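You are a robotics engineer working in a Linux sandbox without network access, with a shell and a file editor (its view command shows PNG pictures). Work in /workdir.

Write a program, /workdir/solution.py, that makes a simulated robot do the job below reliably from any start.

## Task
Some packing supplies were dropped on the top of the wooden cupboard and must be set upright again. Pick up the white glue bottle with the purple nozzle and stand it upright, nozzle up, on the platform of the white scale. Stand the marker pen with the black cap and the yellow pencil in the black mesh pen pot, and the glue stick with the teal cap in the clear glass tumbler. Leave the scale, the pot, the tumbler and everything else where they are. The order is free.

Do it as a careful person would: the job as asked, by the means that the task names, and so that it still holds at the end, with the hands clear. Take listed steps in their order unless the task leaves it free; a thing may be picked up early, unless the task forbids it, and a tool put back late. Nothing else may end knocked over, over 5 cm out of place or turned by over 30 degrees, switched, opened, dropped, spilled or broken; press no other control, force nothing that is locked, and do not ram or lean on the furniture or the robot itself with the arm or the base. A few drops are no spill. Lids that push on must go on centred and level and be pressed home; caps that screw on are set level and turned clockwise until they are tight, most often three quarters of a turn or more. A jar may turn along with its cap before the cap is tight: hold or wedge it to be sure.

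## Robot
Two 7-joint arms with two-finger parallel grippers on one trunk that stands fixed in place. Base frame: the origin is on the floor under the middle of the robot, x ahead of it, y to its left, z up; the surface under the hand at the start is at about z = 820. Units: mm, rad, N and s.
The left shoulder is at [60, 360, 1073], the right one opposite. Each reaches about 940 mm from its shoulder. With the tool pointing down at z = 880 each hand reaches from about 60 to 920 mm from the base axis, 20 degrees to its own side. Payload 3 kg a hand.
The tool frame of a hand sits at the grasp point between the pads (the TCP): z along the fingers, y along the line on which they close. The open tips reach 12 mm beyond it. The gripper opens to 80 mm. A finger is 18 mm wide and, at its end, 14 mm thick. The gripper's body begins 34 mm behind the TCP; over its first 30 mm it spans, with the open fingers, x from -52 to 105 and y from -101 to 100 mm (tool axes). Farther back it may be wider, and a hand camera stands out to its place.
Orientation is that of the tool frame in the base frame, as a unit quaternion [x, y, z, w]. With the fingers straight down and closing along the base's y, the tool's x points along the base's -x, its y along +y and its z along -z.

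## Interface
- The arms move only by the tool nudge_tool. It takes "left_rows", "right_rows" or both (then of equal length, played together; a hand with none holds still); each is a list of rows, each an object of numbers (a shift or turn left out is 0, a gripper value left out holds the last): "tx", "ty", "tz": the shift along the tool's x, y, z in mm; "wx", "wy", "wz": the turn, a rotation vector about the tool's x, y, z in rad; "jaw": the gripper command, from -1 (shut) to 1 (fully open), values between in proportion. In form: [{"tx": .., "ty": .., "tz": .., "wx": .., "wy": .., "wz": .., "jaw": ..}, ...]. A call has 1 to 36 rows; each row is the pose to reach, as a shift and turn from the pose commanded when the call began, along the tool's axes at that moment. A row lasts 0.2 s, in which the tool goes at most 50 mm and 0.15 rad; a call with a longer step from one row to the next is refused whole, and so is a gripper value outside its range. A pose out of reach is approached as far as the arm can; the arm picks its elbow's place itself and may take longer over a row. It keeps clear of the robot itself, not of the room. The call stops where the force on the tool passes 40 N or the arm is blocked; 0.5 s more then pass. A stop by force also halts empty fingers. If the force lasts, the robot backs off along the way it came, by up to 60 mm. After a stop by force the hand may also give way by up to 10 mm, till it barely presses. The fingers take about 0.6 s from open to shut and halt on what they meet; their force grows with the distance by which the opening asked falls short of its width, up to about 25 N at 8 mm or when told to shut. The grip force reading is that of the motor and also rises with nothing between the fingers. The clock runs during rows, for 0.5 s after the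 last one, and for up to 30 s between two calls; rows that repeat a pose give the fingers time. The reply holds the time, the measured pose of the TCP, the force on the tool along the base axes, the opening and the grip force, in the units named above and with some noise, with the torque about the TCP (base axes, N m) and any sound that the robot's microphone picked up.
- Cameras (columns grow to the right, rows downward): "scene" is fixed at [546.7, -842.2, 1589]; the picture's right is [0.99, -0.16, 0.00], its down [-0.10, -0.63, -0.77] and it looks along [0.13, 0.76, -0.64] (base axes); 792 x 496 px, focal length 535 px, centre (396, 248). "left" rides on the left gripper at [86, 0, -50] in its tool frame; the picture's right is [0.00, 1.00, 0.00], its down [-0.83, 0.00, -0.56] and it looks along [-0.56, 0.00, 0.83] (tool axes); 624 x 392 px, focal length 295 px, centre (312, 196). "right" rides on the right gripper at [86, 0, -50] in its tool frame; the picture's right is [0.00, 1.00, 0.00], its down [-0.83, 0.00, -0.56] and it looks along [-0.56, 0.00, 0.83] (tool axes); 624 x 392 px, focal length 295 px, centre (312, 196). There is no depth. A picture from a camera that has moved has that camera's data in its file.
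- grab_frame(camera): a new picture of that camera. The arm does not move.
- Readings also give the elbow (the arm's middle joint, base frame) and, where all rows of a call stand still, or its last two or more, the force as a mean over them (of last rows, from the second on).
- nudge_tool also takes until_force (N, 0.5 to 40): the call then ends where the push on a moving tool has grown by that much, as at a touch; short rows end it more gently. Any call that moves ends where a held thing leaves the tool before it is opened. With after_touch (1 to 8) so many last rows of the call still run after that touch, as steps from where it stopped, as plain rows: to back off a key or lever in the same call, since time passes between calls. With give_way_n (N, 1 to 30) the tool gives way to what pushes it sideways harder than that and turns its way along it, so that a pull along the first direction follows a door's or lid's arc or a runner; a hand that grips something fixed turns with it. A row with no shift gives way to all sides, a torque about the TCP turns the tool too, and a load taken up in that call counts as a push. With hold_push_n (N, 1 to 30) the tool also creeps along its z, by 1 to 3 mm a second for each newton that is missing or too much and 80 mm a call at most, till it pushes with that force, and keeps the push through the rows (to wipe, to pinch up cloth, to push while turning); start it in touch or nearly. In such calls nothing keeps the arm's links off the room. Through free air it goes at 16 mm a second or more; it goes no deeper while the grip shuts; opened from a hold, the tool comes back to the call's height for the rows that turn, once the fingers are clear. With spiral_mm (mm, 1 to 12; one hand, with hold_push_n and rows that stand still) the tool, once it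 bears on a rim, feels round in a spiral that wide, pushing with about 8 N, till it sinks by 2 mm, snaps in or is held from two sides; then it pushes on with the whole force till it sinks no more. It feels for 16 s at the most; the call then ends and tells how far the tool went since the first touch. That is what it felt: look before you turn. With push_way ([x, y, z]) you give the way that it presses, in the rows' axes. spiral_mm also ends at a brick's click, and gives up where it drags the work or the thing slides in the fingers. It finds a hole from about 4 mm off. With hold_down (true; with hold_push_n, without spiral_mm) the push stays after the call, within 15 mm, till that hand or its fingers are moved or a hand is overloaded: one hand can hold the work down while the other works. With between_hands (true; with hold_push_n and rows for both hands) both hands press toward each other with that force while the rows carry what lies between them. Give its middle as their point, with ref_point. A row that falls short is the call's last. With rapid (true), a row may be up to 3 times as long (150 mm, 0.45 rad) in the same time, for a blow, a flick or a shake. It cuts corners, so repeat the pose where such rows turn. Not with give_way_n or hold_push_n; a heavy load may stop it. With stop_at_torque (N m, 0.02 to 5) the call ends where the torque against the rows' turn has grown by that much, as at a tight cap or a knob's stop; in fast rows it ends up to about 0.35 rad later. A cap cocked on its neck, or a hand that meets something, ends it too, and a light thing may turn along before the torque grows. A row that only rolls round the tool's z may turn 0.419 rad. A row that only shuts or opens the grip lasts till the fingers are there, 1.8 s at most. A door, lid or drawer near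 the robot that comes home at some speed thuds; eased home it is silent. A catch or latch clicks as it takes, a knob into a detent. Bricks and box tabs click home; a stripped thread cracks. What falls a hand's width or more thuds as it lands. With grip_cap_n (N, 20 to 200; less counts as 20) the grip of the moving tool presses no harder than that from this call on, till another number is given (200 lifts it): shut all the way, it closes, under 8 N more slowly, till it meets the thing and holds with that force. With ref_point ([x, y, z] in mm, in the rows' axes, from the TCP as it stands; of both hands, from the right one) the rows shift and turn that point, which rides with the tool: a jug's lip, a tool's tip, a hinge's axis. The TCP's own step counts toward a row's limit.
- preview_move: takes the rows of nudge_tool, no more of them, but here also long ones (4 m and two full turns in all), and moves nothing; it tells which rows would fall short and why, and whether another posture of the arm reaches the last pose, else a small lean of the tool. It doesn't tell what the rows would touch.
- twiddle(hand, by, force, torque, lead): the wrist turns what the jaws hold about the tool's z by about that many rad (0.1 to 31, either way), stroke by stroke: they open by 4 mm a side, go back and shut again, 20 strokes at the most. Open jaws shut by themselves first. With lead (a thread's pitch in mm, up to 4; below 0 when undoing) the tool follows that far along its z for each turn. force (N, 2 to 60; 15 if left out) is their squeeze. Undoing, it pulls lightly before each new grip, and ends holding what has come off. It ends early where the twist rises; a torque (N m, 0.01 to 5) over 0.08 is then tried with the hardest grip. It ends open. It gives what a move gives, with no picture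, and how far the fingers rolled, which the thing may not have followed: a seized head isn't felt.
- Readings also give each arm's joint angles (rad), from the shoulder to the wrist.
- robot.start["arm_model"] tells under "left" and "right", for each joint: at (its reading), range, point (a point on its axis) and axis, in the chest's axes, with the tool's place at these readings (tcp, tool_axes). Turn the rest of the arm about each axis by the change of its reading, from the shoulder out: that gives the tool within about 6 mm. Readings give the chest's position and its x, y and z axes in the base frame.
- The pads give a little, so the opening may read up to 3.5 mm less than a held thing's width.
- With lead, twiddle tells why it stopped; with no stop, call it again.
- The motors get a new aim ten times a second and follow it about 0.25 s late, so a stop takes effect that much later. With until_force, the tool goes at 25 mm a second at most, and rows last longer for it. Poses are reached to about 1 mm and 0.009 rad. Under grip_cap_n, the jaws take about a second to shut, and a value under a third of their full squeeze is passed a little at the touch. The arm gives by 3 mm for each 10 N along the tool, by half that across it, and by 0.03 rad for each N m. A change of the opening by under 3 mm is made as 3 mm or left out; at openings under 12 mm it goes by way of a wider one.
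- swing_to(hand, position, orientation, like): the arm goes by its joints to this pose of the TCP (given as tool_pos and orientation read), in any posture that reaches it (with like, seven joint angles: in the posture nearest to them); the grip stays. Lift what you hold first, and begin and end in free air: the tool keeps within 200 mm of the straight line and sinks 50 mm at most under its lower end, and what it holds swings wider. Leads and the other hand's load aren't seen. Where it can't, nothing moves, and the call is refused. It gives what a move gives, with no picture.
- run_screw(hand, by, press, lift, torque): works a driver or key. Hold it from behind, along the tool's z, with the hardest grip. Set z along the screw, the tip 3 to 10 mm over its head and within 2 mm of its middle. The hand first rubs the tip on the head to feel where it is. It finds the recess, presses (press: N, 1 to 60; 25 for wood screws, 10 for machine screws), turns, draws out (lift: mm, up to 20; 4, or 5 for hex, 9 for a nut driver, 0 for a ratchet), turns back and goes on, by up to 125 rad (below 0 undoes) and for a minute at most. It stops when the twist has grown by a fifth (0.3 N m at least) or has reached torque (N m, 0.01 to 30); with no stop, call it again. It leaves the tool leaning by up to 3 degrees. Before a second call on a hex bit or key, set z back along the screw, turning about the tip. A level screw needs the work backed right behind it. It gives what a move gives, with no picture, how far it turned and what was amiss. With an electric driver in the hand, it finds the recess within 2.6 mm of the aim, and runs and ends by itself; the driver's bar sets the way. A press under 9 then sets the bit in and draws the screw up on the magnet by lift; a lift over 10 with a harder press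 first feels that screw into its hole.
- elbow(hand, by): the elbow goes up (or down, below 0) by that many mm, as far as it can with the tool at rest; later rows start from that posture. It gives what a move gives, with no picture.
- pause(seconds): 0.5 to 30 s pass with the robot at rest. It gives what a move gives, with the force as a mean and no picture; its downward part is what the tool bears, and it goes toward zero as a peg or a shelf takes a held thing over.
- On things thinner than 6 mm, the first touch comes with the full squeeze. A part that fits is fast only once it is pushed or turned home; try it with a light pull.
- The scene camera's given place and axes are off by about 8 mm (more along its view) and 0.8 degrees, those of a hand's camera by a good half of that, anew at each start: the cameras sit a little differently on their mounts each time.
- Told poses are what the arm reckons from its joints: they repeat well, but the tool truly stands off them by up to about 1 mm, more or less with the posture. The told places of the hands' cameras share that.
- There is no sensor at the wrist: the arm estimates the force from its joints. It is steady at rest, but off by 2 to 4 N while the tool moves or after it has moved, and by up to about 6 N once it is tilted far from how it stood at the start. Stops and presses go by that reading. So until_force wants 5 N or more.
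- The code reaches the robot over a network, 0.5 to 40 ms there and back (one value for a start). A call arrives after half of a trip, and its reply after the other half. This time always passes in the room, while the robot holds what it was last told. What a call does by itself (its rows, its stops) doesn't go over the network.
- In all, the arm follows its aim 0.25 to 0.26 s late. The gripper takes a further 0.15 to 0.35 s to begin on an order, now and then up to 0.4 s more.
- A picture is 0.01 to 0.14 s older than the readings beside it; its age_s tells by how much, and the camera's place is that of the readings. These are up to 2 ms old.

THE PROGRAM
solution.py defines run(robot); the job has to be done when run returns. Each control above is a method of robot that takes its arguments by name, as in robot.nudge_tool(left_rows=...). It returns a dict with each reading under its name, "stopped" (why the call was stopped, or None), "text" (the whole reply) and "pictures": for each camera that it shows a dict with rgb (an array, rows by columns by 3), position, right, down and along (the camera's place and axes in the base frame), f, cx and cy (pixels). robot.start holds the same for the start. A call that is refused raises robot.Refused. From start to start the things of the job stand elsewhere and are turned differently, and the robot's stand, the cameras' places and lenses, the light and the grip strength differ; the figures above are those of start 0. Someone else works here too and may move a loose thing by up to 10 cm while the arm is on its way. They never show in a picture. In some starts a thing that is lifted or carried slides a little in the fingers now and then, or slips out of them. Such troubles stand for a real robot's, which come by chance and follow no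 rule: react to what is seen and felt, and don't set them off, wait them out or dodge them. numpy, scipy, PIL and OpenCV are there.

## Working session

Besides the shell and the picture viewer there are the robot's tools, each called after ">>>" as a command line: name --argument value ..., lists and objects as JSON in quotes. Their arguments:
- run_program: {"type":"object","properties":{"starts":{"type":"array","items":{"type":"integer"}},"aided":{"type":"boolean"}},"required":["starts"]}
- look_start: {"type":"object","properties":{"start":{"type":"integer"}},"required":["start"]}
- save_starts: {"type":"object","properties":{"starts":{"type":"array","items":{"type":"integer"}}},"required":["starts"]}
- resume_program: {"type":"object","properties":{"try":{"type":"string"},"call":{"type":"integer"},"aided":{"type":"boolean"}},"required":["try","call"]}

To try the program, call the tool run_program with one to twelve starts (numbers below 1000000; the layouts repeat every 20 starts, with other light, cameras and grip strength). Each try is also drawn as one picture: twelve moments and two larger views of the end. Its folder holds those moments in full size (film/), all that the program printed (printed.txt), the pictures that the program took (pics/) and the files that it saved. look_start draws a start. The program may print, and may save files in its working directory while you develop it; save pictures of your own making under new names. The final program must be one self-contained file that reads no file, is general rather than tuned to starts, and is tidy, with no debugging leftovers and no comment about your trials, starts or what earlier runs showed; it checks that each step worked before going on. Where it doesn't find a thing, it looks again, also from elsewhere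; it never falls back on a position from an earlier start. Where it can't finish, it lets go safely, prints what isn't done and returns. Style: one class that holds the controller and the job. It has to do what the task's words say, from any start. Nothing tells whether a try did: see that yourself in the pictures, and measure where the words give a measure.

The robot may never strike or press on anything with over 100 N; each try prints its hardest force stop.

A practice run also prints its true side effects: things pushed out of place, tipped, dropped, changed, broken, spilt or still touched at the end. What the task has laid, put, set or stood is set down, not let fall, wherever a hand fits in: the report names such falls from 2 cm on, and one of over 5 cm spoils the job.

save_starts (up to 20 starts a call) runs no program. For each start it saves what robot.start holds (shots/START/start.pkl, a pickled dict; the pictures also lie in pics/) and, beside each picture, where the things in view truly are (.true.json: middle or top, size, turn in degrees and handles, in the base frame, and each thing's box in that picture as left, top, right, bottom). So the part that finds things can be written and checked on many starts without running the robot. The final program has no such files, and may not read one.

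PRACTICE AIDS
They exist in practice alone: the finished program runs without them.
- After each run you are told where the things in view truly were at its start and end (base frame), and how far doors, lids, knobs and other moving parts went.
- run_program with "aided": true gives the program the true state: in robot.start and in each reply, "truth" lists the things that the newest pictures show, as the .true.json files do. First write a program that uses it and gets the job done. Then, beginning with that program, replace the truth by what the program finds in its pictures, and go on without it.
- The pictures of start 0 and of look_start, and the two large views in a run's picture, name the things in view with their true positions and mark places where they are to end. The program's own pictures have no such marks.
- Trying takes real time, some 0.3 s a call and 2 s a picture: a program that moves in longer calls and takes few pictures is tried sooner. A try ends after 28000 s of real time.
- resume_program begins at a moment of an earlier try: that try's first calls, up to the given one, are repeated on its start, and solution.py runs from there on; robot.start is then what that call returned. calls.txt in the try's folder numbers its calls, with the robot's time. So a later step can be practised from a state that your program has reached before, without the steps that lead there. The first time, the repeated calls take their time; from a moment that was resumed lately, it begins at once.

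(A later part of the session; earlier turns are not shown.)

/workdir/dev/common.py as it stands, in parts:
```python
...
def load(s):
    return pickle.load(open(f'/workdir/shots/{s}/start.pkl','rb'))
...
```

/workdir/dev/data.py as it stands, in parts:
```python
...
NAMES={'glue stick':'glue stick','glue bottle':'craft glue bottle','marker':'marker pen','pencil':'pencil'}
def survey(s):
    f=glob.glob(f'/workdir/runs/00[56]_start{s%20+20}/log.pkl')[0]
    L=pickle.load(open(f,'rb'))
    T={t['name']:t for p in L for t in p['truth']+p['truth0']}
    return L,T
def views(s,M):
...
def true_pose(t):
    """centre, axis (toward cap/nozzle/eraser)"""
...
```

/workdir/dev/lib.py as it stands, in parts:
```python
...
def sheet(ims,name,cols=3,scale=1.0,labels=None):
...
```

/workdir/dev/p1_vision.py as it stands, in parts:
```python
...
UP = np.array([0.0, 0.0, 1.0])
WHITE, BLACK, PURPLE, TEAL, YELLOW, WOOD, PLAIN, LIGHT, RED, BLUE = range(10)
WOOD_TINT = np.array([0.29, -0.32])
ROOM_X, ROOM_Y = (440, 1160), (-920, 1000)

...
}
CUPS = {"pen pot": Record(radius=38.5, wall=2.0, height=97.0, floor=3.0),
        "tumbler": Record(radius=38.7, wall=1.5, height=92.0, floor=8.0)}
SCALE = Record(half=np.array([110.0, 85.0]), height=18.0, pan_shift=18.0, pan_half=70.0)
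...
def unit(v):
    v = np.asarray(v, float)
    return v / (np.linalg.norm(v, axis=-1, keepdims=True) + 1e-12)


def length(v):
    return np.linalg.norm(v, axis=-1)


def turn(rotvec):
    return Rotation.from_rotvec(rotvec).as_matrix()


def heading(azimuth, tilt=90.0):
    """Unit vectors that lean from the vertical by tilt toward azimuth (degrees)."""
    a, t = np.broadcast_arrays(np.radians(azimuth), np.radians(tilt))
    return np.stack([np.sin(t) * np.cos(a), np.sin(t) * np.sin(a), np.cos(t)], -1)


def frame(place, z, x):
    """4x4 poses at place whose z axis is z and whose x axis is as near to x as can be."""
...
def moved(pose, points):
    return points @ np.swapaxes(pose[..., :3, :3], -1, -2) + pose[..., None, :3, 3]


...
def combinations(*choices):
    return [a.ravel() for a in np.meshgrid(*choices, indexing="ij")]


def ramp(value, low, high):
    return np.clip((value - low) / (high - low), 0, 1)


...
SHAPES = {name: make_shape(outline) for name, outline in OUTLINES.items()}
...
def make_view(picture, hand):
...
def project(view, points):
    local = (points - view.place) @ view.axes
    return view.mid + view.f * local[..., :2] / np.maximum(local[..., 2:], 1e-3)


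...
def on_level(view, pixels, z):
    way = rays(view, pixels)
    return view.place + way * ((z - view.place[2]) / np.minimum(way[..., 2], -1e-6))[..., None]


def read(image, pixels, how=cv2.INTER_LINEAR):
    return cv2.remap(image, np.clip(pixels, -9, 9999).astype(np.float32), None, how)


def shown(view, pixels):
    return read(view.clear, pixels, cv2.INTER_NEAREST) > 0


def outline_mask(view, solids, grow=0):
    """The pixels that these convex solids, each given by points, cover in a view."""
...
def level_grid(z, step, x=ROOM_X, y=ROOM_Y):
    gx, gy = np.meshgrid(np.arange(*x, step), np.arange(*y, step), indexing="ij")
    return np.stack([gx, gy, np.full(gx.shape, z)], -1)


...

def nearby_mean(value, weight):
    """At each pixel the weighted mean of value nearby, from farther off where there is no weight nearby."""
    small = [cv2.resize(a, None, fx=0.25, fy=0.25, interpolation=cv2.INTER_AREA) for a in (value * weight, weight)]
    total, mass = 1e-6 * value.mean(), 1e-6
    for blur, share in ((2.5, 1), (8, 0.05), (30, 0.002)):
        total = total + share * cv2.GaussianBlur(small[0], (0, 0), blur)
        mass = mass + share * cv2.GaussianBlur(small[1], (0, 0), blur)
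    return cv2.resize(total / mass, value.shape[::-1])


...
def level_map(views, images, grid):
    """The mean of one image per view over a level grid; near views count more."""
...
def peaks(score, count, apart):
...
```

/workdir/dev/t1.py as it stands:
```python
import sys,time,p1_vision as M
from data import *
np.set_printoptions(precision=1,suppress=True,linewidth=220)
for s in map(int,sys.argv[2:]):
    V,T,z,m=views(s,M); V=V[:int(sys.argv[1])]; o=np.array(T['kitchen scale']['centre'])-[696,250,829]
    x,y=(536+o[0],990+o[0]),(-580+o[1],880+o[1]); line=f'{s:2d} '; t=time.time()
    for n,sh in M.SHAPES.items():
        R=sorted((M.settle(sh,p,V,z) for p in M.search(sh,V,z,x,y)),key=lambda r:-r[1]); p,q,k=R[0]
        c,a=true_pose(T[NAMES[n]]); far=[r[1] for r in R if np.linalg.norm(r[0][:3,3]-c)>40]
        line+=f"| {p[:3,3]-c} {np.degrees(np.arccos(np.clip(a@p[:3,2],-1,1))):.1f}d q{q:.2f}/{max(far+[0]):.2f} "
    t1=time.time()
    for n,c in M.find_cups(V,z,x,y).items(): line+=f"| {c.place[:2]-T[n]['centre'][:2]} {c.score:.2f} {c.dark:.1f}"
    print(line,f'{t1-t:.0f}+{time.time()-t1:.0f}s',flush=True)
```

View /workdir/view/a.png

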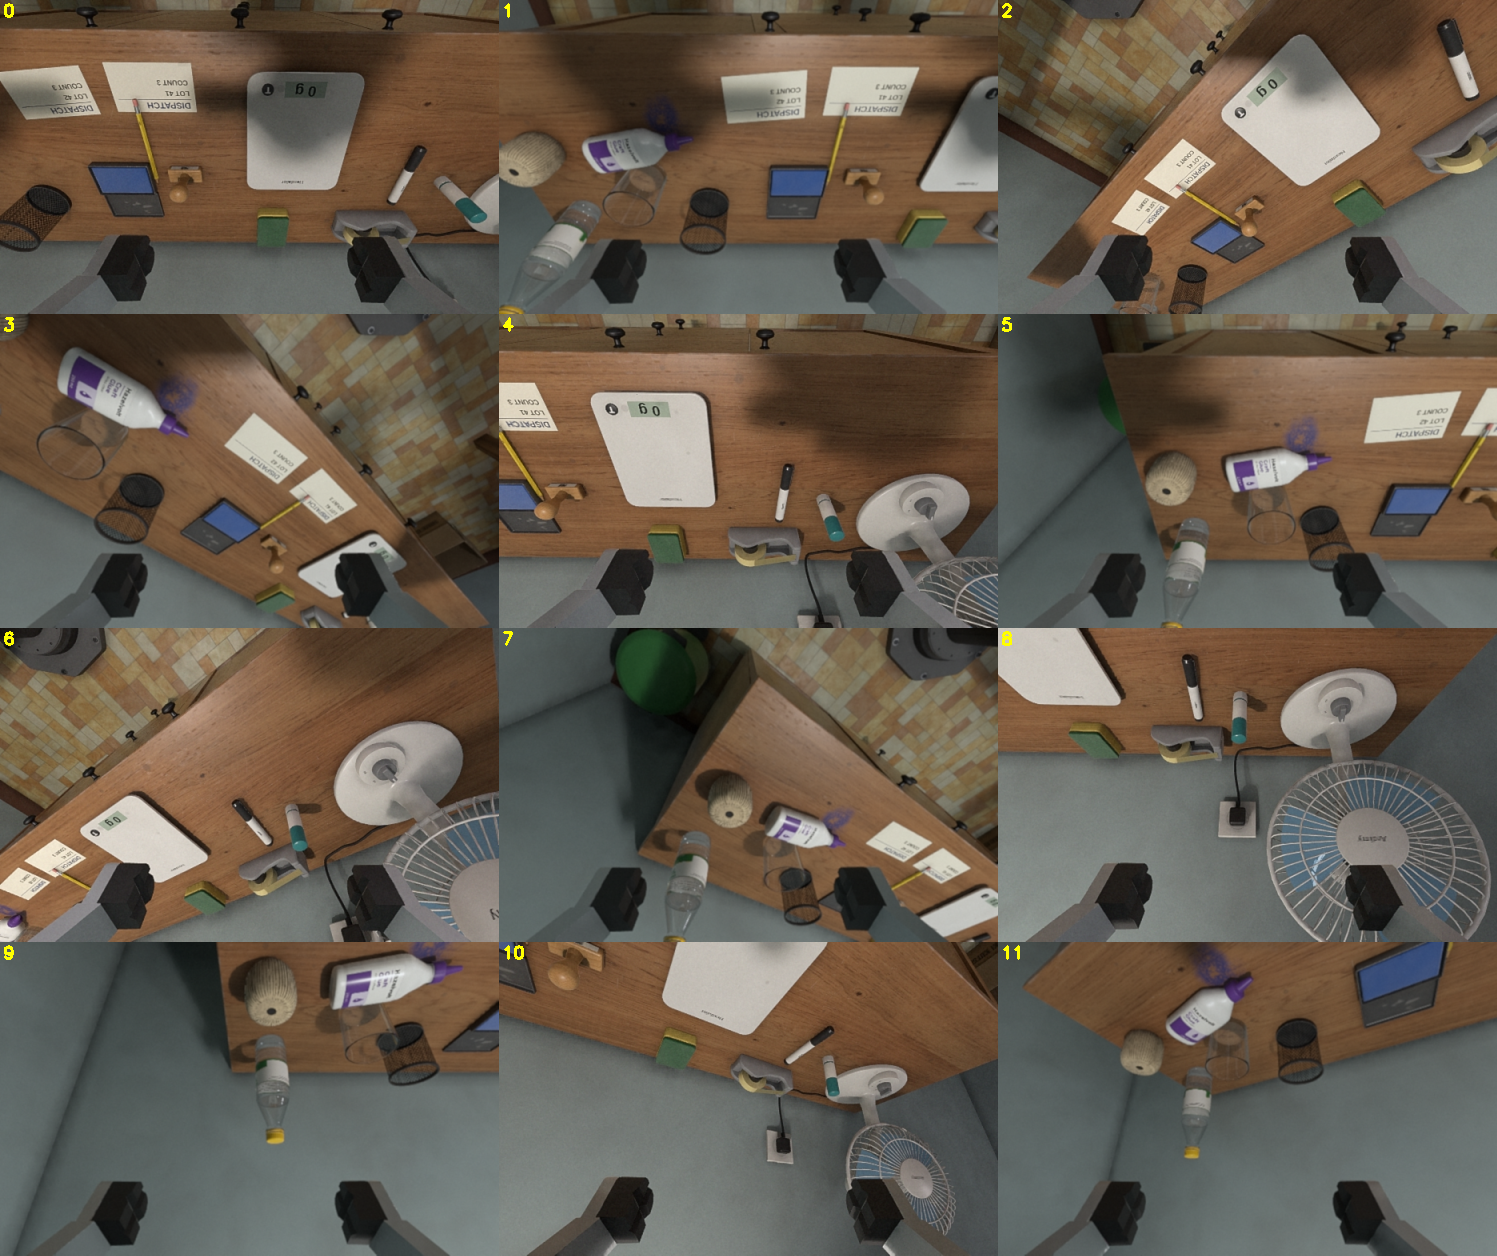

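```bash
cd /workdir/dev; sed -i 's/wall=2.0, height=97.0/wall=2.0, height=93.5/' p1_vision.py; python -c "
from data import *
for s in range(20):
    L,T=survey(s); o=np.array(T['kitchen scale']['centre'])-[696,250,829]
    f=lambda n:'%4d %4d'%tuple(T[n]['centre'][:2])
    print('%2d off %3d %4d'%(s,o[0],o[1]),'| stick',f('glue stick'),'| marker',f('marker pen'),'%4d'%T['marker pen']['yaw'],'| bottle',f('craft glue bottle'),'%4d t%d'%(T['craft glue bottle']['yaw'],T['craft glue bottle']['tilt']),'| pot',f('pen pot'),'| tum',f('tumbler'),'| pen',f('pencil'), '| scale',T['kitchen scale']['yaw'])
"; (OMP_NUM_THREADS=1 python t1.py 12 0 1 2 3 4 5 6 7 8 9 > /tmp/a.txt &  OMP_NUM_THREADS=1 python t1.py 12 10 11 12 13 14 15 16 17 18 19 > /tmp/b.txt; wait); sleep 15; cat /tmp/a.txt /tmp/b.txt
```

```text
 0 off   0    0 | stick  795  545 | marker  780  466  178 | bottle  706 -343   11 t90 | pot  852 -245 | tum  779 -358 | pen  717  -10 | scale -90.0
 1 off   0    0 | stick  670  480 | marker  573  416   51 | bottle  744 -362  -19 t90 | pot  693 -265 | tum  855 -294 | pen  717  -10 | scale -90.0
 2 off   0    0 | stick  729  509 | marker  642  478   49 | bottle  643 -387 -174 t90 | pot  782 -211 | tum  757 -384 | pen  717  -10 | scale -90.0
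 3 off 100  100 | stick  902  507 | marker  700  511   27 | bottle  818 -259    2 t90 | pot  862 -153 | tum  960 -265 | pen  817   90 | scale -90.0
 4 off   0   50 | stick  603  483 | marker  594  604   96 | bottle  709 -302    7 t90 | pot  934 -250 | tum  784 -280 | pen  717   40 | scale -90.0
 5 off  50  -50 | stick  926  257 | marker  641  553 -145 | bottle  770 -398   -4 t90 | pot  836 -346 | tum  950 -390 | pen  767  -60 | scale -90.0
 6 off   0    0 | stick  617  594 | marker  762  425  109 | bottle  705 -348    8 t90 | pot  797 -382 | tum  928 -392 | pen  717  -10 | scale -90.0
 7 off  50  100 | stick  897  550 | marker  670  574  144 | bottle  790 -258  -17 t90 | pot  740 -180 | tum  936 -217 | pen  767   90 | scale -90.0
 8 off   0   50 | stick  773  466 | marker  624  460    7 | bottle  746 -308  -25 t90 | pot  840 -228 | tum  678 -276 | pen  717   40 | scale -90.0
 9 off  50   50 | stick  897  593 | marker  805  470 -176 | bottle  768 -307    3 t90 | pot  765 -164 | tum  961 -271 | pen  767   40 | scale -90.0
10 off   0   50 | stick  630  692 | marker  632  554   22 | bottle  722 -379    2 t29 | pot  752 -173 | tum  718 -315 | pen  717   40 | scale -90.0
11 off   0  100 | stick  793  493 | marker  549  442  -90 | bottle  720 -292    5 t44 | pot  838 -226 | tum  714 -218 | pen  717   90 | scale -90.0
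12 off   0    0 | stick  666  460 | marker  562  471 -105 | bottle  734 -424   -9 t28 | pot  865 -187 | tum  727 -361 | pen  717  -10 | scale -90.0
13 off   0 -100 | stick  582  446 | marker  612  387 -164 | bottle  716 -456   10 t90 | pot  940 -332 | tum  767 -402 | pen  717 -110 | scale -90.0
14 off   0    0 | stick  966  374 | marker  620  507  142 | bottle  718 -359    2 t90 | pot  820 -192 | tum  789 -321 | pen  717  -10 | scale -90.0
15 off   0 -100 | stick  844  225 | marker  608  566 -158 | bottle  718 -459    2 t90 | pot  939 -397 | tum  777 -417 | pen  717 -110 | scale -90.0
16 off   0 -200 | stick  965  288 | marker  642  348   65 | bottle  718 -559    2 t90 | pot  780 -475 | tum  627 -542 | pen  717 -210 | scale -90.0
17 off   0    0 | stick  897  284 | marker  658  489  129 | bottle  718 -359    2 t90 | pot  633 -256 | tum  953 -340 | pen  717  -10 | scale -90.0
18 off   0    0 | stick  635  545 | marker  655  419 -150 | bottle  718 -359    2 t90 | pot  883 -213 | tum  922 -388 | pen  717  -10 | scale -90.0
19 off 100    0 | stick  662  453 | marker  768  454   77 | bottle  840 -356  -17 t90 | pot  920 -253 | tum  773 -307 | pen  817  -10 | scale -90.0
 0 | [-0.9 -1.4  1.2] 0.0d q0.93/0.37 | [-0.1 -1.   0.7] 0.6d q0.85/0.00 | [-1.1 -2.   0.7] 1.0d q0.78/0.30 | [ 2.4 -0.5  0.5] 0.5d q0.89/0.00 | [0.2 0. ] 0.66 1.0| [0.8 0.5] 0.51 0.0 17+5s
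 1 | [ 1.6 -0.7  1.4] 0.0d q0.91/0.20 | [-0.4  0.7  0.9] 0.9d q0.82/0.00 | [1.2 0.4 0.9] 0.1d q0.83/0.26 | [7.9 0.2 0.7] 179.6d q0.78/0.00 | [0.5 0. ] 0.61 1.0| [-0.2 -1. ] 0.55 0.0 18+6s
 2 | [-1.8 -1.1  2. ] 0.0d q0.91/0.33 | [-0.5  0.4  1.5] 0.9d q0.83/0.00 | [-2.3 -0.2  1.5] 0.8d q0.82/0.53 | [ 1.  -0.3  1.3] 0.1d q0.90/0.00 | [-1.  -0.2] 0.64 1.0| [-1.   0.2] 0.78 0.0 19+6s
 3 | [ 1.2 -0.1  0.9] 0.0d q0.88/0.00 | [0.1 1.2 0.4] 1.0d q0.83/0.00 | [0.6 1.2 0.4] 0.3d q0.84/0.00 | [7.8 0.7 0.2] 179.6d q0.80/0.00 | [0.2 0.5] 0.68 1.0| [-1.5  0. ] 0.21 0.0 21+6s
 4 | [ 1.  -0.4  1.1] 0.0d q0.88/0.00 | [-0.7 -0.9  0.6] 0.9d q0.83/0.00 | [ 0.6 -2.   0.6] 0.2d q0.84/0.56 | [ 2.8 -0.7  0.4] 0.2d q0.89/0.00 | [ 2.  -1.2] 0.59 1.0| [-0.5 -1.2] 0.56 0.0 21+6s
 5 | [1.7 1.7 0.4] 0.0d q0.86/0.38 | [-0.2  0.7 -0.1] 0.5d q0.89/0.00 | [ 1.5  1.  -0.1] 0.6d q0.81/0.55 | [ 2.7  1.7 -0.3] 0.3d q0.90/0.00 | [0. 1.] 0.60 1.0| [-0.2  0. ] 0.63 0.0 19+6s
 6 | [-1.8  1.1  0.4] 0.0d q0.93/0.37 | [-2.2  0.2 -0.1] 0.1d q0.85/0.00 | [-1.6  0.9 -0.1] 1.0d q0.86/0.00 | [ 5.1  0.7 -0.3] 179.2d q0.78/0.00 | [-2.2  0.8] 0.69 1.0| [-3.2  0.8] 0.42 0.1 18+6s
 7 | [-1.7 -0.6  1. ] 0.0d q0.88/0.00 | [-2.4 -0.7  0.5] 0.9d q0.79/0.00 | [-2.6 -1.4  0.5] 0.2d q0.81/0.33 | [ 8.6 -0.   0.3] 179.2d q0.80/0.00 | [-0.2 -1.2] 0.64 1.0| [-1.2 -0.5] 0.41 0.0 17+6s
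 8 | [0.6 2.3 1.1] 0.0d q0.90/0.29 | [-1.2  2.9  0.6] 0.5d q0.80/0.00 | [-0.   3.4  0.6] 0.2d q0.85/0.60 | [2.  1.9 0.4] 0.4d q0.88/0.00 | [-0.2  1.8] 0.63 1.0| [-0.8  1. ] 0.65 0.3 15+6s
 9 | [ 0.4 -2.3  1.1] 0.0d q0.92/0.52 | [-0.3 -1.9  0.6] 0.2d q0.85/0.00 | [-0.1 -3.4  0.6] 0.0d q0.79/0.60 | [ 3.3 -1.6  0.4] 0.4d q0.87/0.00 | [ 1.  -2.2] 0.56 1.0| [ 0.  -1.5] 0.46 0.0 18+4s
10 | [0.6 0.3 0.2] 0.0d q0.87/0.00 | [-1.7  0.4 -0.6] 1.5d q0.74/0.00 | [ 0.9  2.9 -0.3] 0.9d q0.81/0.22 | [ 2.8  1.  -0.5] 0.4d q0.87/0.00 | [0.2 0.5] 0.65 1.0| [-0.8  0. ] 0.62 0.0 20+5s
11 | [-0.2 -1.6  1.4] 0.0d q0.89/0.37 | [-0.4 -1.4  0.9] 1.0d q0.85/0.00 | [ 1.4 -1.3  0.9] 0.0d q0.78/0.00 | [ 1.9 -0.9  0.7] 0.2d q0.87/0.00 | [-0.8 -1.5] 0.65 1.0| [-1.8 -2. ] 0.54 0.0 20+6s
12 | [ 2.6 -0.3  1.7] 0.0d q0.92/0.00 | [ 0.5 -0.3  0.7] 3.7d q0.79/0.00 | [ 3.9 -0.4  1.2] 0.7d q0.85/0.60 | [ 3.9 -0.4  1. ] 0.2d q0.90/0.00 | [ 2.2 -0.5] 0.64 1.0| [1.5 1. ] 0.61 0.0 16+5s
13 | [-1.1  1.9  0.6] 0.0d q0.84/0.42 | [-1.3  0.7  0.1] 0.0d q0.90/0.00 | [-1.1  0.6  0.1] 0.6d q0.84/0.51 | [ 5.   1.4 -0.1] 179.7d q0.77/0.00 | [-0.2  0.8] 0.62 1.0| [-1.   0.8] 0.73 0.0 20+7s
14 | [-1.1  1.   1.7] 0.0d q0.70/0.00 | [-0.7  0.5  1.2] 0.4d q0.87/0.00 | [-0.2  0.6  1.2] 0.4d q0.85/0.52 | [6.3 1.4 1. ] 179.5d q0.79/0.00 | [-0.2  0.8] 0.62 1.0| [-0.5  1. ] 0.72 0.0 19+6s
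15 | [-1.7  1.3  1. ] 0.0d q0.87/0.36 | [-2.4  0.5  0.5] 0.1d q0.87/0.00 | [-1.1  0.1  0.5] 0.1d q0.83/0.24 | [4.9 1.3 0.3] 179.7d q0.81/0.00 | [-1.8  0.8] 0.63 1.0| [-1.   0.8] 0.58 0.0 18+6s
16 | [ 7.4 -0.8  1.3] 10.1d q0.68/0.00 | [-0.   1.7  1.3] 0.0d q0.85/0.00 | [0.7 0.2 1.3] 0.2d q0.86/0.58 | [7.7 1.  1.1] 179.6d q0.80/0.00 | [-0.2  1.2] 0.62 1.0| [0.2 0.8] 0.58 0.0 18+6s
17 | [-0.2  0.9  2. ] 0.0d q0.85/0.37 | [-0.8  0.8  1.5] 0.7d q0.83/0.00 | [-0.6  0.4  1.5] 0.6d q0.84/0.53 | [2.2 0.8 1.3] 0.1d q0.89/0.00 | [-0.8  1. ] 0.59 1.0| [-2.   1.2] 0.31 0.0 16+5s
18 | [-1.6 -0.7  1.7] 0.0d q0.92/0.33 | [-1.7 -0.5  1.2] 0.4d q0.86/0.00 | [-1.2 -1.8  1.2] 0.1d q0.82/0.29 | [ 5.  -0.2  1. ] 179.5d q0.75/0.00 | [-0.8  0.5] 0.61 1.0| [-2.2  0.5] 0.53 0.0 19+6s
19 | [-0.3  1.4  0.2] 0.0d q0.90/0.00 | [-2.6  0.8 -0.3] 0.3d q0.76/0.00 | [-1.   1.4 -0.3] 0.1d q0.82/0.27 | [ 6.3  0.2 -0.5] 178.9d q0.78/0.00 | [-1.5 -0.8] 0.60 1.0| [-0.8 -0.5] 0.35 0.6 14+4s
```

```bash
cd /workdir
cd dev; python - <<'EOF'
import p1_vision as M
from data import *
import lib
ims=[]
for s,ks in ((0,(1,4,8,9)),(3,(1,4,8,11)),(16,(0,4,8,11))):
    V,T,z,m=views(s,M)
    for k in ks:
        v=V[k]; t=cv2.GaussianBlur(v.tones[...,7:],(0,0),1.2)
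        g=np.hypot(cv2.Sobel(v.tones[...,7],-1,1,0),cv2.Sobel(v.tones[...,7],-1,0,1))/8
        im=np.dstack([128+t[...,1]*500,np.clip(g*3000,0,255),128+t[...,2]*400]); ims.append(np.clip(im,0,255))
lib.sheet(ims,'a',4,0.75)
EOF
```

```text
(no output)
```

View /workdir/view/a.png

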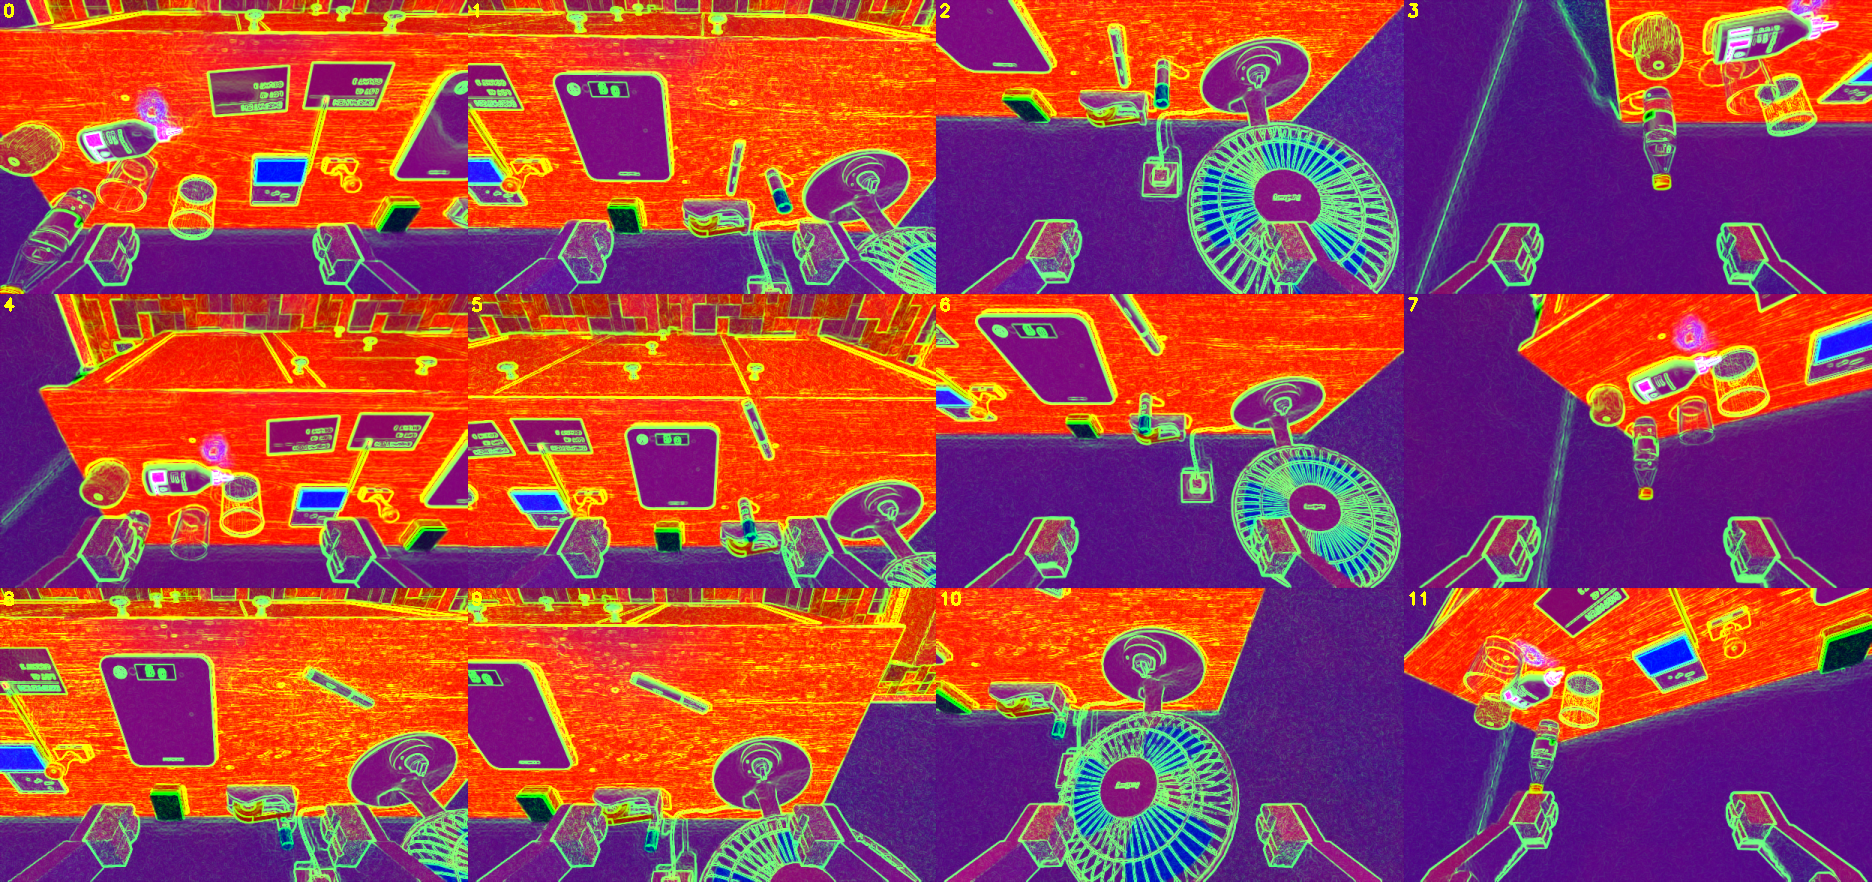

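```bash
cd /workdir/dev; cat > p1b_scene.py <<'EOF'


def find_scale(views, z, x, y, step=2.5):
    """The pose of the scale, its x axis pointing from the display to the pan, and how well it fits."""
    grid = level_grid(z + SCALE.height, step, (x[0] - 150, x[1] + 150), (y[0] - 150, y[1] + 150))
    white = level_map(views, [v.tones[..., WHITE] - v.tones[..., WOOD] for v in views], grid)[..., 0]
    cells = np.moveaxis(np.mgrid[-60:61, -60:61], 0, -1) * step

    def match(angle):
        inset = (SCALE.half - np.abs(cells @ turn(np.radians(angle) * UP)[:2, :2])).min(-1)
        kernel = np.clip(inset / step, -1, 1) * ramp(inset, -14, -10) * np.where(inset > 12, 0.15, 1)
        score = cv2.filter2D(white, -1, kernel / np.abs(kernel).sum(), borderType=cv2.BORDER_CONSTANT)
        return score.max(), angle, peaks(score, 1, 1)[0]

    rough = max(match(angle) for angle in range(0, 180, 6))[1]
    score, angle, (r, c) = max(match(rough + change) for change in range(-3, 4))
    pose = frame(np.r_[grid[r, c, :2], z], UP, heading(angle))
    strips = np.stack(combinations([-85, -80, -75, -70, 70, 75, 80, 85], np.arange(-60, 61, 4), [SCALE.height]), -1)
    light = level_map(views, [v.tones[..., LIGHT].copy() for v in views], moved(pose, strips).reshape(8, -1, 3))
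    printed = np.abs(np.diff(light, axis=1)).reshape(2, -1).sum(1)
    return frame(pose[:3, 3], UP, pose[:3, 0] * np.sign(printed[0] - printed[1] + 1e-9)), score


# ---------------------------------------------------------------- the cupboard and its clutter

def find_top(views, z, step=2.0):
    """The ranges of x and y that the cupboard's top covers."""
    grid = level_grid(z, step)
    wood, light = np.moveaxis(level_map(views, [v.tones[..., [WOOD, LIGHT]].copy() for v in views], grid), -1, 0)
    xs, ys = grid[:, 0, 0], grid[0, :, 1]
    middle = np.abs(ys) < 400
    back = xs[np.flatnonzero(np.percentile(wood[:, middle], 75, axis=1) > 0.5)[-1]]
    edge = np.abs(np.median(light[3:, middle] - light[:-3, middle], axis=1))
    front = xs[2 + np.argmax(edge * (xs[3:] > back - 550) * (xs[3:] < back - 350))]
    across = ys[np.percentile(wood[(xs > back - 200) & (xs < back)], 75, axis=0) > 0.5]
    return (front, back), (across[0], across[-1])


def flat_cells(views, grid):
    """Where the views agree on the pattern at the level of the top, as they do on cards and stains."""
    total, power, count = 0, 0, 0
    for view in views:
        at = project(view, grid)
        light = read(view.tones[..., LIGHT].copy(), at)
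        there = shown(view, at) & (length(grid[..., :2] - view.place[:2]) < 1.5 * (view.place[2] - grid[..., 2]))
        there = cv2.erode(there.astype(np.uint8), np.ones((7, 7), np.uint8)).astype(np.float32)
        pattern = (cv2.GaussianBlur(light, (0, 0), 0.8) - cv2.GaussianBlur(light, (0, 0), 2.5)) * there
        total, power, count = total + pattern, power + pattern ** 2, count + there
    shared, whole = (cv2.GaussianBlur(a, (0, 0), 6) for a in (total ** 2 - power, power * (count - 1)))
    return ((shared > 0.7 * whole) & (whole > 0) & (count >= 3)).astype(np.uint8)


def backdrop(view, world, grid, flat):
    """For each pixel of a view: 1 where it shows the bare top or wall, -1 where it shows a thing, else 0."""
    pixels = np.moveaxis(np.indices(view.clear.shape)[::-1], 0, -1)
    spot = on_level(view, pixels, world.z)
    x, y = spot[..., 0], spot[..., 1]
    on_top = (x > world.x[0]) & (x < world.x[1] - 3) & (y > world.y[0] + 3) & (y < world.y[1] - 3)
    on_wall = (x > world.x[1] + 3) | ((x > world.x[0]) & (y < world.y[0] - 3))
    light, red, blue = cv2.split(cv2.GaussianBlur(view.tones[..., LIGHT:], (0, 0), 1.0))
    sure = view.clear * on_top * ramp(view.tones[..., WOOD], 0.7, 1).astype(np.float32)
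    odd = (red - blue < 0.75 * nearby_mean(red - blue, sure)) | (blue < -0.55)
    odd |= light > nearby_mean(light, sure, 3) + 0.22
    odd &= read(flat, (spot - grid[0, 0])[..., 1::-1] / (grid[1, 0, 0] - grid[0, 0, 0]), cv2.INTER_NEAREST) == 0
    rough = np.hypot(cv2.Sobel(light, -1, 1, 0), cv2.Sobel(light, -1, 0, 1)) / 8 > 0.015
    sure = (view.clear * on_wall * ~rough * (np.hypot(red + 0.065, blue) < 0.1)).astype(np.float32)
    stained = np.hypot(red - nearby_mean(red, sure, 3), blue - nearby_mean(blue, sure, 3)) > 0.06
    thing = np.where(on_top, odd, on_wall & (rough & (x > world.x[1] + 15) | stained)).astype(np.uint8)
    thing = cv2.morphologyEx(cv2.medianBlur(thing, 3), cv2.MORPH_CLOSE, np.ones((11, 11), np.uint8))
    return (view.clear * (on_top | on_wall) * (1 - 2.0 * thing)).astype(np.float32)


def carve(views, world, known):
    """The cells over the top that hold something besides the known solids: all views show a thing along them."""
    grid = level_grid(world.z, 2.0)
    flat = flat_cells(views, grid)
    cells = level_grid(world.z, CELL)[:, :, None] + (np.arange(60)[:, None] + 0.5) * CELL * UP
    free, taken = np.zeros((2,) + cells.shape[:3], np.uint8)
    for view in views:
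        kind = backdrop(view, world, grid, flat)
        kind[(kind < 0) & outline_mask(view, known, 3)] = 0
        said = read(kind, project(view, cells.reshape(len(cells), -1, 3)), cv2.INTER_NEAREST).reshape(free.shape)
        free += said > 0
        taken += said < 0
        view.kind = kind
    held = (taken >= 2) & (free * 5 <= taken) & (cells[..., 0] < world.x[1] + 10)
    labels, _ = ndimage.label(held, np.ones((3, 3, 3)))
    rooted = np.zeros(labels.max() + 1, bool)
    rooted[labels[:, :, :2]] = True
    rooted |= np.bincount(labels.ravel()) > 40
    return held & rooted[labels] & (np.bincount(labels.ravel()) > 8)[labels]
EOF
python - <<'EOF'
import re
s=open('p1_vision.py').read()
s=s.replace('''def nearby_mean(value, weight):
    """At each pixel the weighted mean of value nearby, from farther off where there is no weight nearby."""''','''def nearby_mean(value, weight, spread=1):
    """At each pixel the weighted mean of value nearby, from farther off where there is no weight nearby."""''')
s=s.replace("for blur, share in ((2.5, 1), (8, 0.05), (30, 0.002)):","for blur, share in ((2.5 * spread, 1), (8 * spread, 0.05), (30, 0.002)):")
s=s.replace("ROOM_X, ROOM_Y = (440, 1160), (-920, 1000)","ROOM_X, ROOM_Y, CELL = (440, 1160), (-920, 1040), 7.0")
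s=s.replace("np.clip(pixels, -9, 9999)","np.clip(pixels, -9, 9999)")
open('p1_vision.py','w').write(s)
EOF
cat > mk.sh <<'EOF'
cd /workdir/dev; cat p1_vision.py p1b_scene.py $(ls p2_plan.py p3_job.py 2>/dev/null) > sol.py
EOF
sh mk.sh; cat > t2.py <<'EOF'
import sys,time,sol as M,lib
from data import *
np.set_printoptions(precision=1,suppress=True,linewidth=220)
ims=[];kk=[]
for s in map(int,sys.argv[2:]):
    V,T,z,m=views(s,M); V=V[:int(sys.argv[1])]; o=np.array(T['kitchen scale']['centre'])-[696,250,829]
    t=time.time(); x,y=M.find_top(V,z); W=M.Record(z=z,x=x,y=y)
    p,sc=M.find_scale(V,z,x,y); t1=time.time()
    known=[]
    for n,sh in M.SHAPES.items():
        c,a=true_pose(T[NAMES[n]]); P=M.frame(c,a,np.cross([0,1e-3,1],a)); known.append(M.moved(P,sh.points.reshape(-1,3)))
    for n,c in M.CUPS.items():
        ring=M.heading(np.arange(0,360,15))*41+np.r_[T[n]['centre'][:2],z]; known.append(np.r_[ring,ring+[0,0,98]])
    known.append(M.moved(p,np.stack(M.combinations([-111,111],[-86,86],[0,19]),-1)))
    H=M.carve(V,W,known)
    print(s,np.array(x)-o[0],np.array(y)-o[1],p[:2,3]-o[:2],p[:2,0],'%.2f'%sc,'%.1f %.1f'%(t1-t,time.time()-t1))
    h=(H*(np.arange(H.shape[2])+1)).max(2)*M.CELL
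    im=cv2.applyColorMap(np.uint8(np.sqrt(h/420)*255),cv2.COLORMAP_TURBO)[...,::-1].copy(); im[h==0]=0
    im=cv2.resize(im,None,fx=3,fy=3,interpolation=0)
    for k in known:
        cv2.polylines(im,[cv2.convexHull(np.int32((k[:,1::-1]-[M.ROOM_Y[0],M.ROOM_X[0]])/M.CELL*3+1))],True,(255,255,255))
    ims.append(im)
    if not kk: kk=[np.clip(v.rgb*0.6+v.kind[...,None]*np.array([-70,30,0])+30,0,255) for v in V]
lib.sheet(ims,'a',2,1.0,sys.argv[2:]); lib.sheet(kk,'b',4,0.7)
EOF
python t2.py 12 0 3 16 6 9 11
```

```text
0 [538. 992.] [-598.  892.] [695.5 249.5] [1. 0.] 0.93 1.7 3.0
3 [536. 992.] [-600.  892.] [696. 250.] [1. 0.] 0.91 1.1 2.2
16 [538. 992.] [-594.  896.] [698. 251.] [1. 0.] 0.91 1.1 1.9
6 [536. 990.] [-598.  896.] [693.5 252. ] [1. 0.] 0.93 1.4 2.0
9 [538. 994.] [-600.  890.] [695.5 247.5] [1. 0.] 0.93 1.1 2.0
11 [536. 992.] [-600.  890.] [696. 250.] [1. 0.] 0.93 1.1 2.1
```

View /workdir/view/a.png

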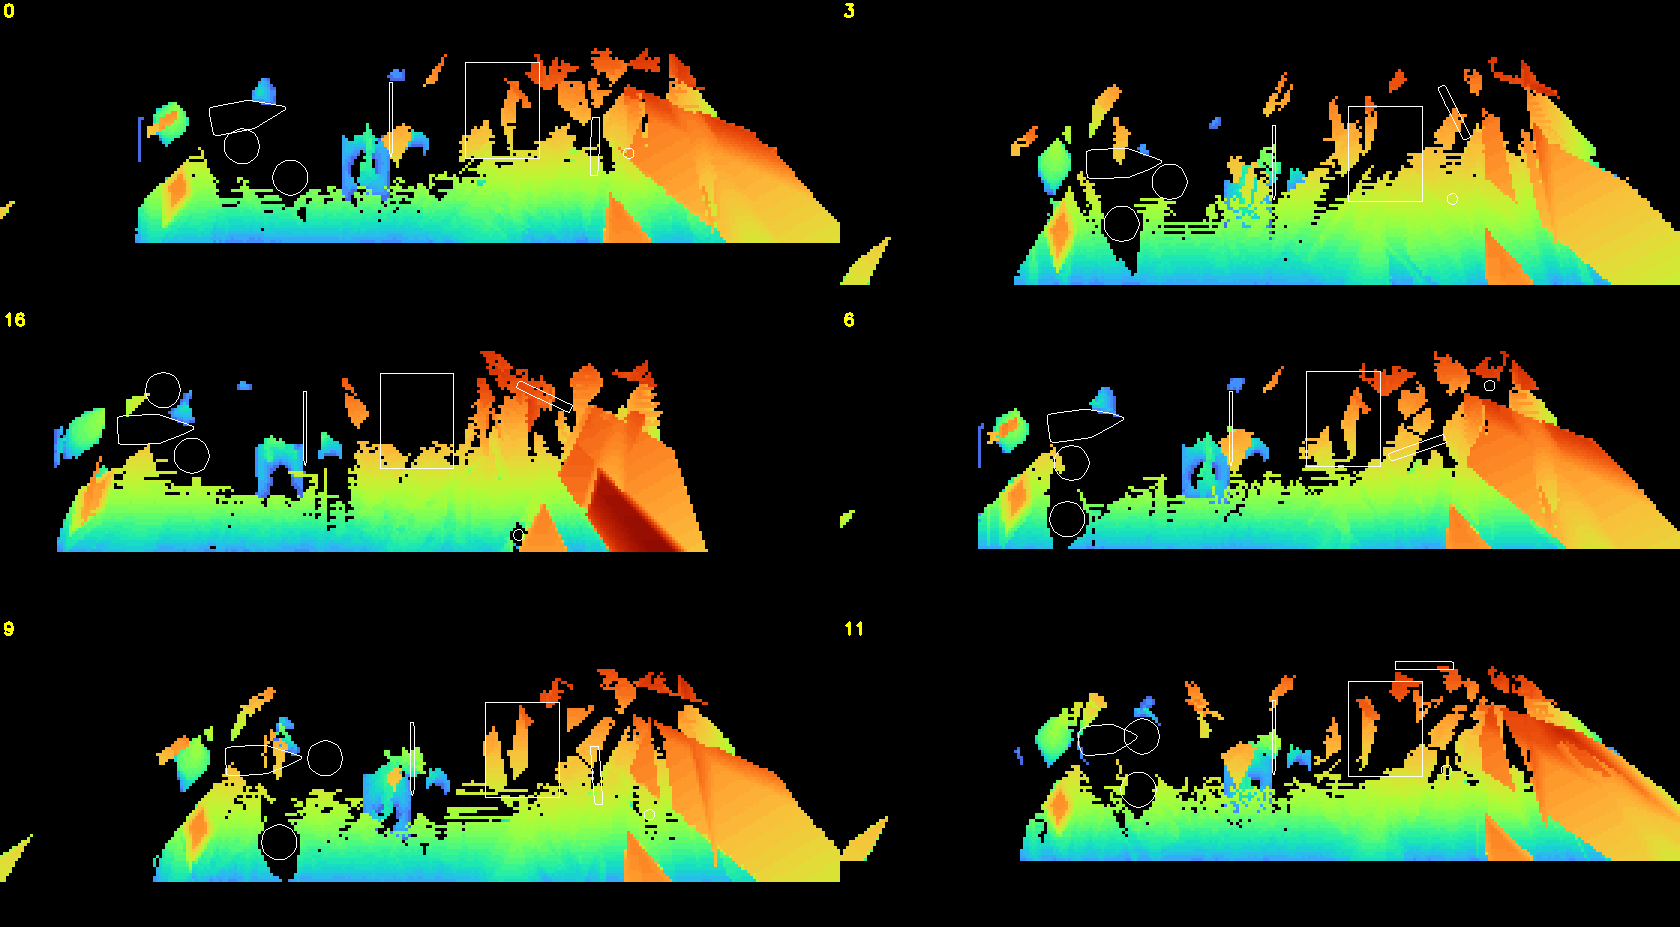

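View /workdir/view/b.png

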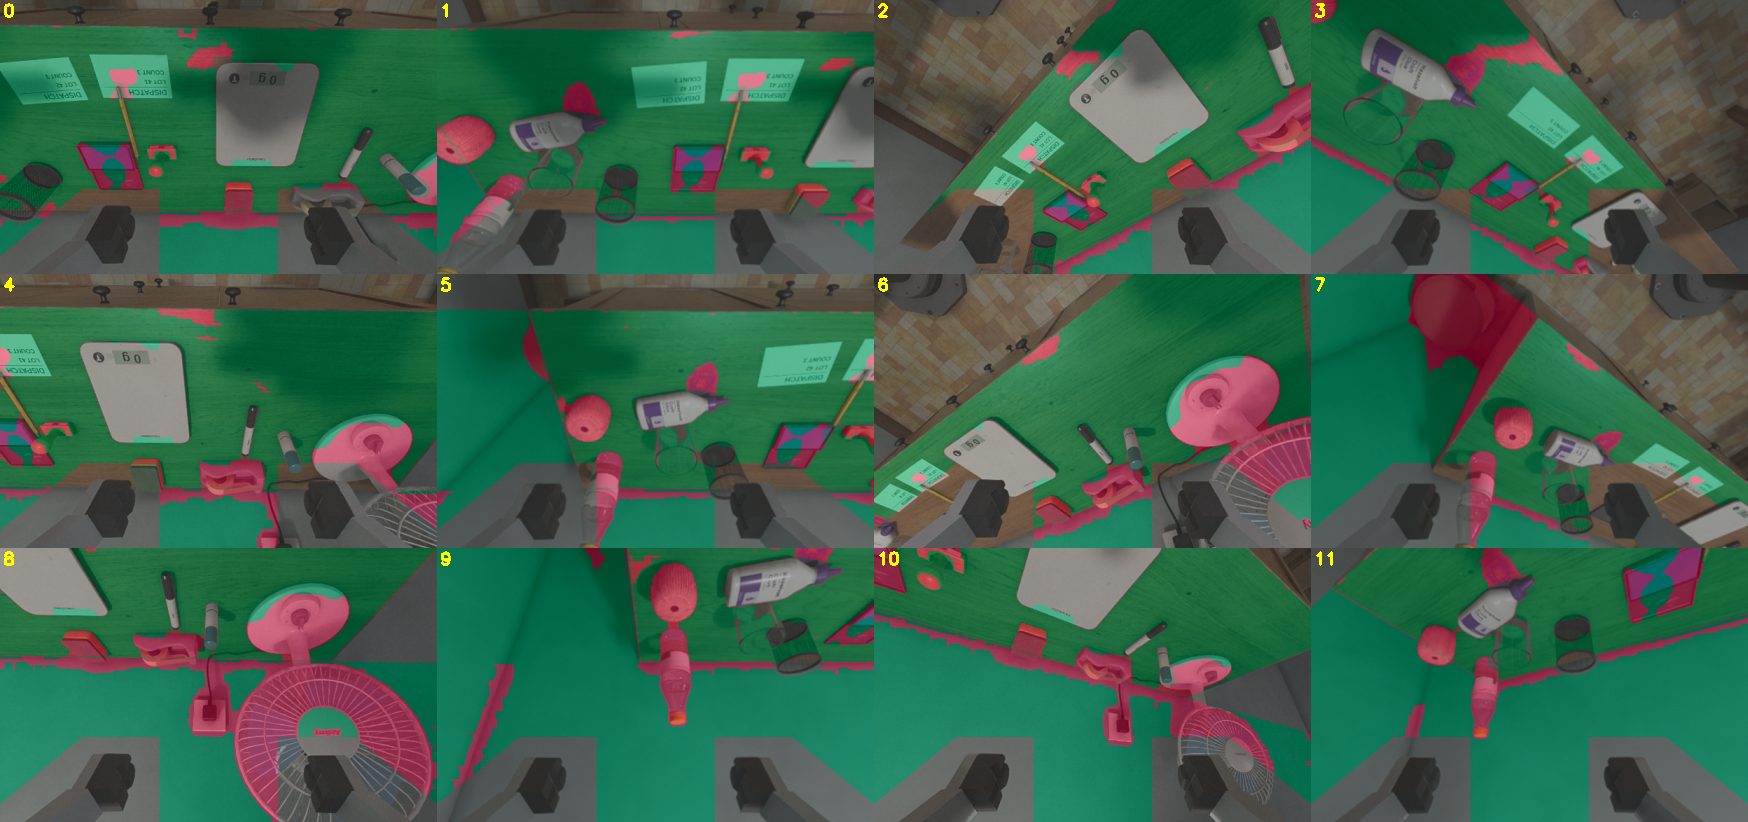

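```bash
cd /workdir/dev; cat > p2_plan.py <<'EOF'


# ---------------------------------------------------------------- the robot's body

# Balls (x, y, z, radius) in the tool frame; a finger's y counts outward from the face of its pad.
FINGER = np.array([(x, y, 10.5, 1) for x in (-8, 8) for y in (1, 13)]
                  + [(-2, 7, 4.5, 7), (2, 7, 4.5, 7), (-5, 11, -4, 4), (5, 11, -4, 4),
                     (0, 10, -8, 9.5), (0, 13, -18, 11.5), (0, 15, -29, 12)], float)
PALM = np.array([(0, y, -56, 26) for y in np.linspace(-80, 80, 7)] + [(0, y, -82, 29) for y in (-75, -38, 38, 75)]
                + [(-40, 0, -54, 20), (-40, 0, -70, 20), (90, 0, -65, 32), (50, 0, -85, 22), (0, -95, -105, 22),
                   (-42, 42, -130, 36), (0, 0, -120, 48), (0, 0, -160, 56)], float)
# Balls along the arm: between which two joints, how far along, radius.
LINKS = np.array([(1, 2, 0.6, 90), (2, 3, 0.5, 100), (3, 4, 0.25, 90), (3, 4, 0.5, 85), (3, 4, 0.75, 90),
                  (4, 5, 0, 95), (5, 6, 1, 75)])
RESTING_JOINTS = np.array([0.0, 0.1, 0.0, 1.7, 0.0, 1.6, -0.8])
SPOKES = unit(np.delete(np.stack(combinations(*[(-1, 0, 1)] * 3), -1), 13, 0))


def hand_balls(width):
    """The balls of both fingers at this opening, then those of the rest of the hand."""
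    finger = FINGER + np.multiply.outer(np.asarray(width)[..., None] / 2, (0, 1, 0, 0))
    return np.concatenate([finger, finger * (1, -1, 1, 1), np.broadcast_to(PALM, finger.shape[:-2] + PALM.shape)], -2)


def placed(pose, balls):
    middles = moved(pose, balls[..., :3])
    return np.concatenate([middles, np.broadcast_to(balls[..., 3:], middles.shape[:-1] + (1,))], -1)


def link_balls(joints):
    a, b = (joints[..., LINKS[:, k].astype(int), :] for k in (0, 1))
    middles = a + (b - a) * LINKS[:, 2:3]
    return np.concatenate([middles, np.broadcast_to(LINKS[:, 3:], middles.shape[:-1] + (1,))], -1)


def skin(balls):
    """Points on these balls."""
    return (balls[:, None, :3] + balls[:, None, 3:] * SPOKES).reshape(-1, 3)


def make_arm(model, chest):
    axes, tool = unit(model["axis"]), np.array(model["tool_axes"], float)
    cross = np.array([np.cross(np.eye(3), axis) for axis in axes])
    low, high = np.array(model["range"], float).T
    return Record(at=np.array(model["at"], float), low=low, high=high, points=np.array(model["point"]) + chest,
                  axes=axes, cross=cross, tool=frame(np.array(model["tcp"]) + chest, tool[2], tool[0]))


def forward(arm, postures):
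    """The tool's poses, the joints' places and the joints' axes for rows of joint angles."""
    angles = postures - arm.at
    turns = np.eye(3) + np.sin(angles)[..., None, None] * arm.cross
    turns += (1 - np.cos(angles))[..., None, None] * (arm.cross @ arm.cross)
    pose, points, axes = np.tile(np.eye(4), (len(postures), 1, 1)), [], []
    spin, shift = np.tile(np.eye(3), (len(postures), 1, 1)), 0
    for j in range(7):
        points.append(spin @ arm.points[j] + shift)
        axes.append(spin @ arm.axes[j])
        spin = spin @ turns[:, j]
        shift = points[j] - spin @ arm.points[j]
    pose[:, :3, :3], pose[:, :3, 3] = spin, shift
    return pose @ arm.tool, np.stack(points, 1), np.stack(axes, 1)
EOF
sh mk.sh; python - <<'EOF'
import sol as M,lib,common
from data import *
np.set_printoptions(precision=1,suppress=True,linewidth=220)
st=common.load(0); ims=[]
arms={h:M.make_arm(st['arm_model'][h],np.array(st['chest position'])) for h in M.HANDS}
print(arms['left'].points, arms['left'].axes,sep='\n')
def draw(v,rgb,st,own=None):
    im=rgb.copy()
    for h in M.HANDS:
        P,J,_=M.forward(arms[h],np.array([st[h+'_joint angles']]))
        B=np.r_[M.placed(P[0],M.hand_balls(st[h+'_width'])),M.link_balls(J[0])]
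        n=len(M.FINGER)
        groups=[B[:n],B[n:2*n]]+([] if h==own else [b[None] for b in B[2*n:]])
        for g in groups:
            m=M.outline_mask(v,[M.skin(g)]).astype(np.uint8)
            cv2.drawContours(im,cv2.findContours(m,0,1)[0],-1,(255,255,0),1)
    return im
p=st['pictures']['scene']; ims.append(draw(M.make_view(p,'scene'),p['rgb'],st))
V,T,z,m=views(0,M)
for k in (8,11,13): ims.append(draw(V[k],V[k].rgb,V[k].st,V[k].hand))
lib.sheet(ims,'a',2,1)
EOF
```

```text
[[  60.   360.1 1072.9]
 [  60.   360.1 1072.9]
 [  58.5  360.1 1388.9]
 [ 140.5  351.  1389.3]
 [ 530.   307.8 1363.4]
 [ 530.   307.8 1363.4]
 [ 617.5  298.1 1256.4]]
[[ 0.   0.  -1. ]
 [ 0.   1.   0. ]
 [ 0.  -0.  -1. ]
 [ 0.1  1.   0. ]
 [-1.   0.1  0.3]
 [ 0.1  1.   0. ]
 [-0.   0.   1. ]]
```

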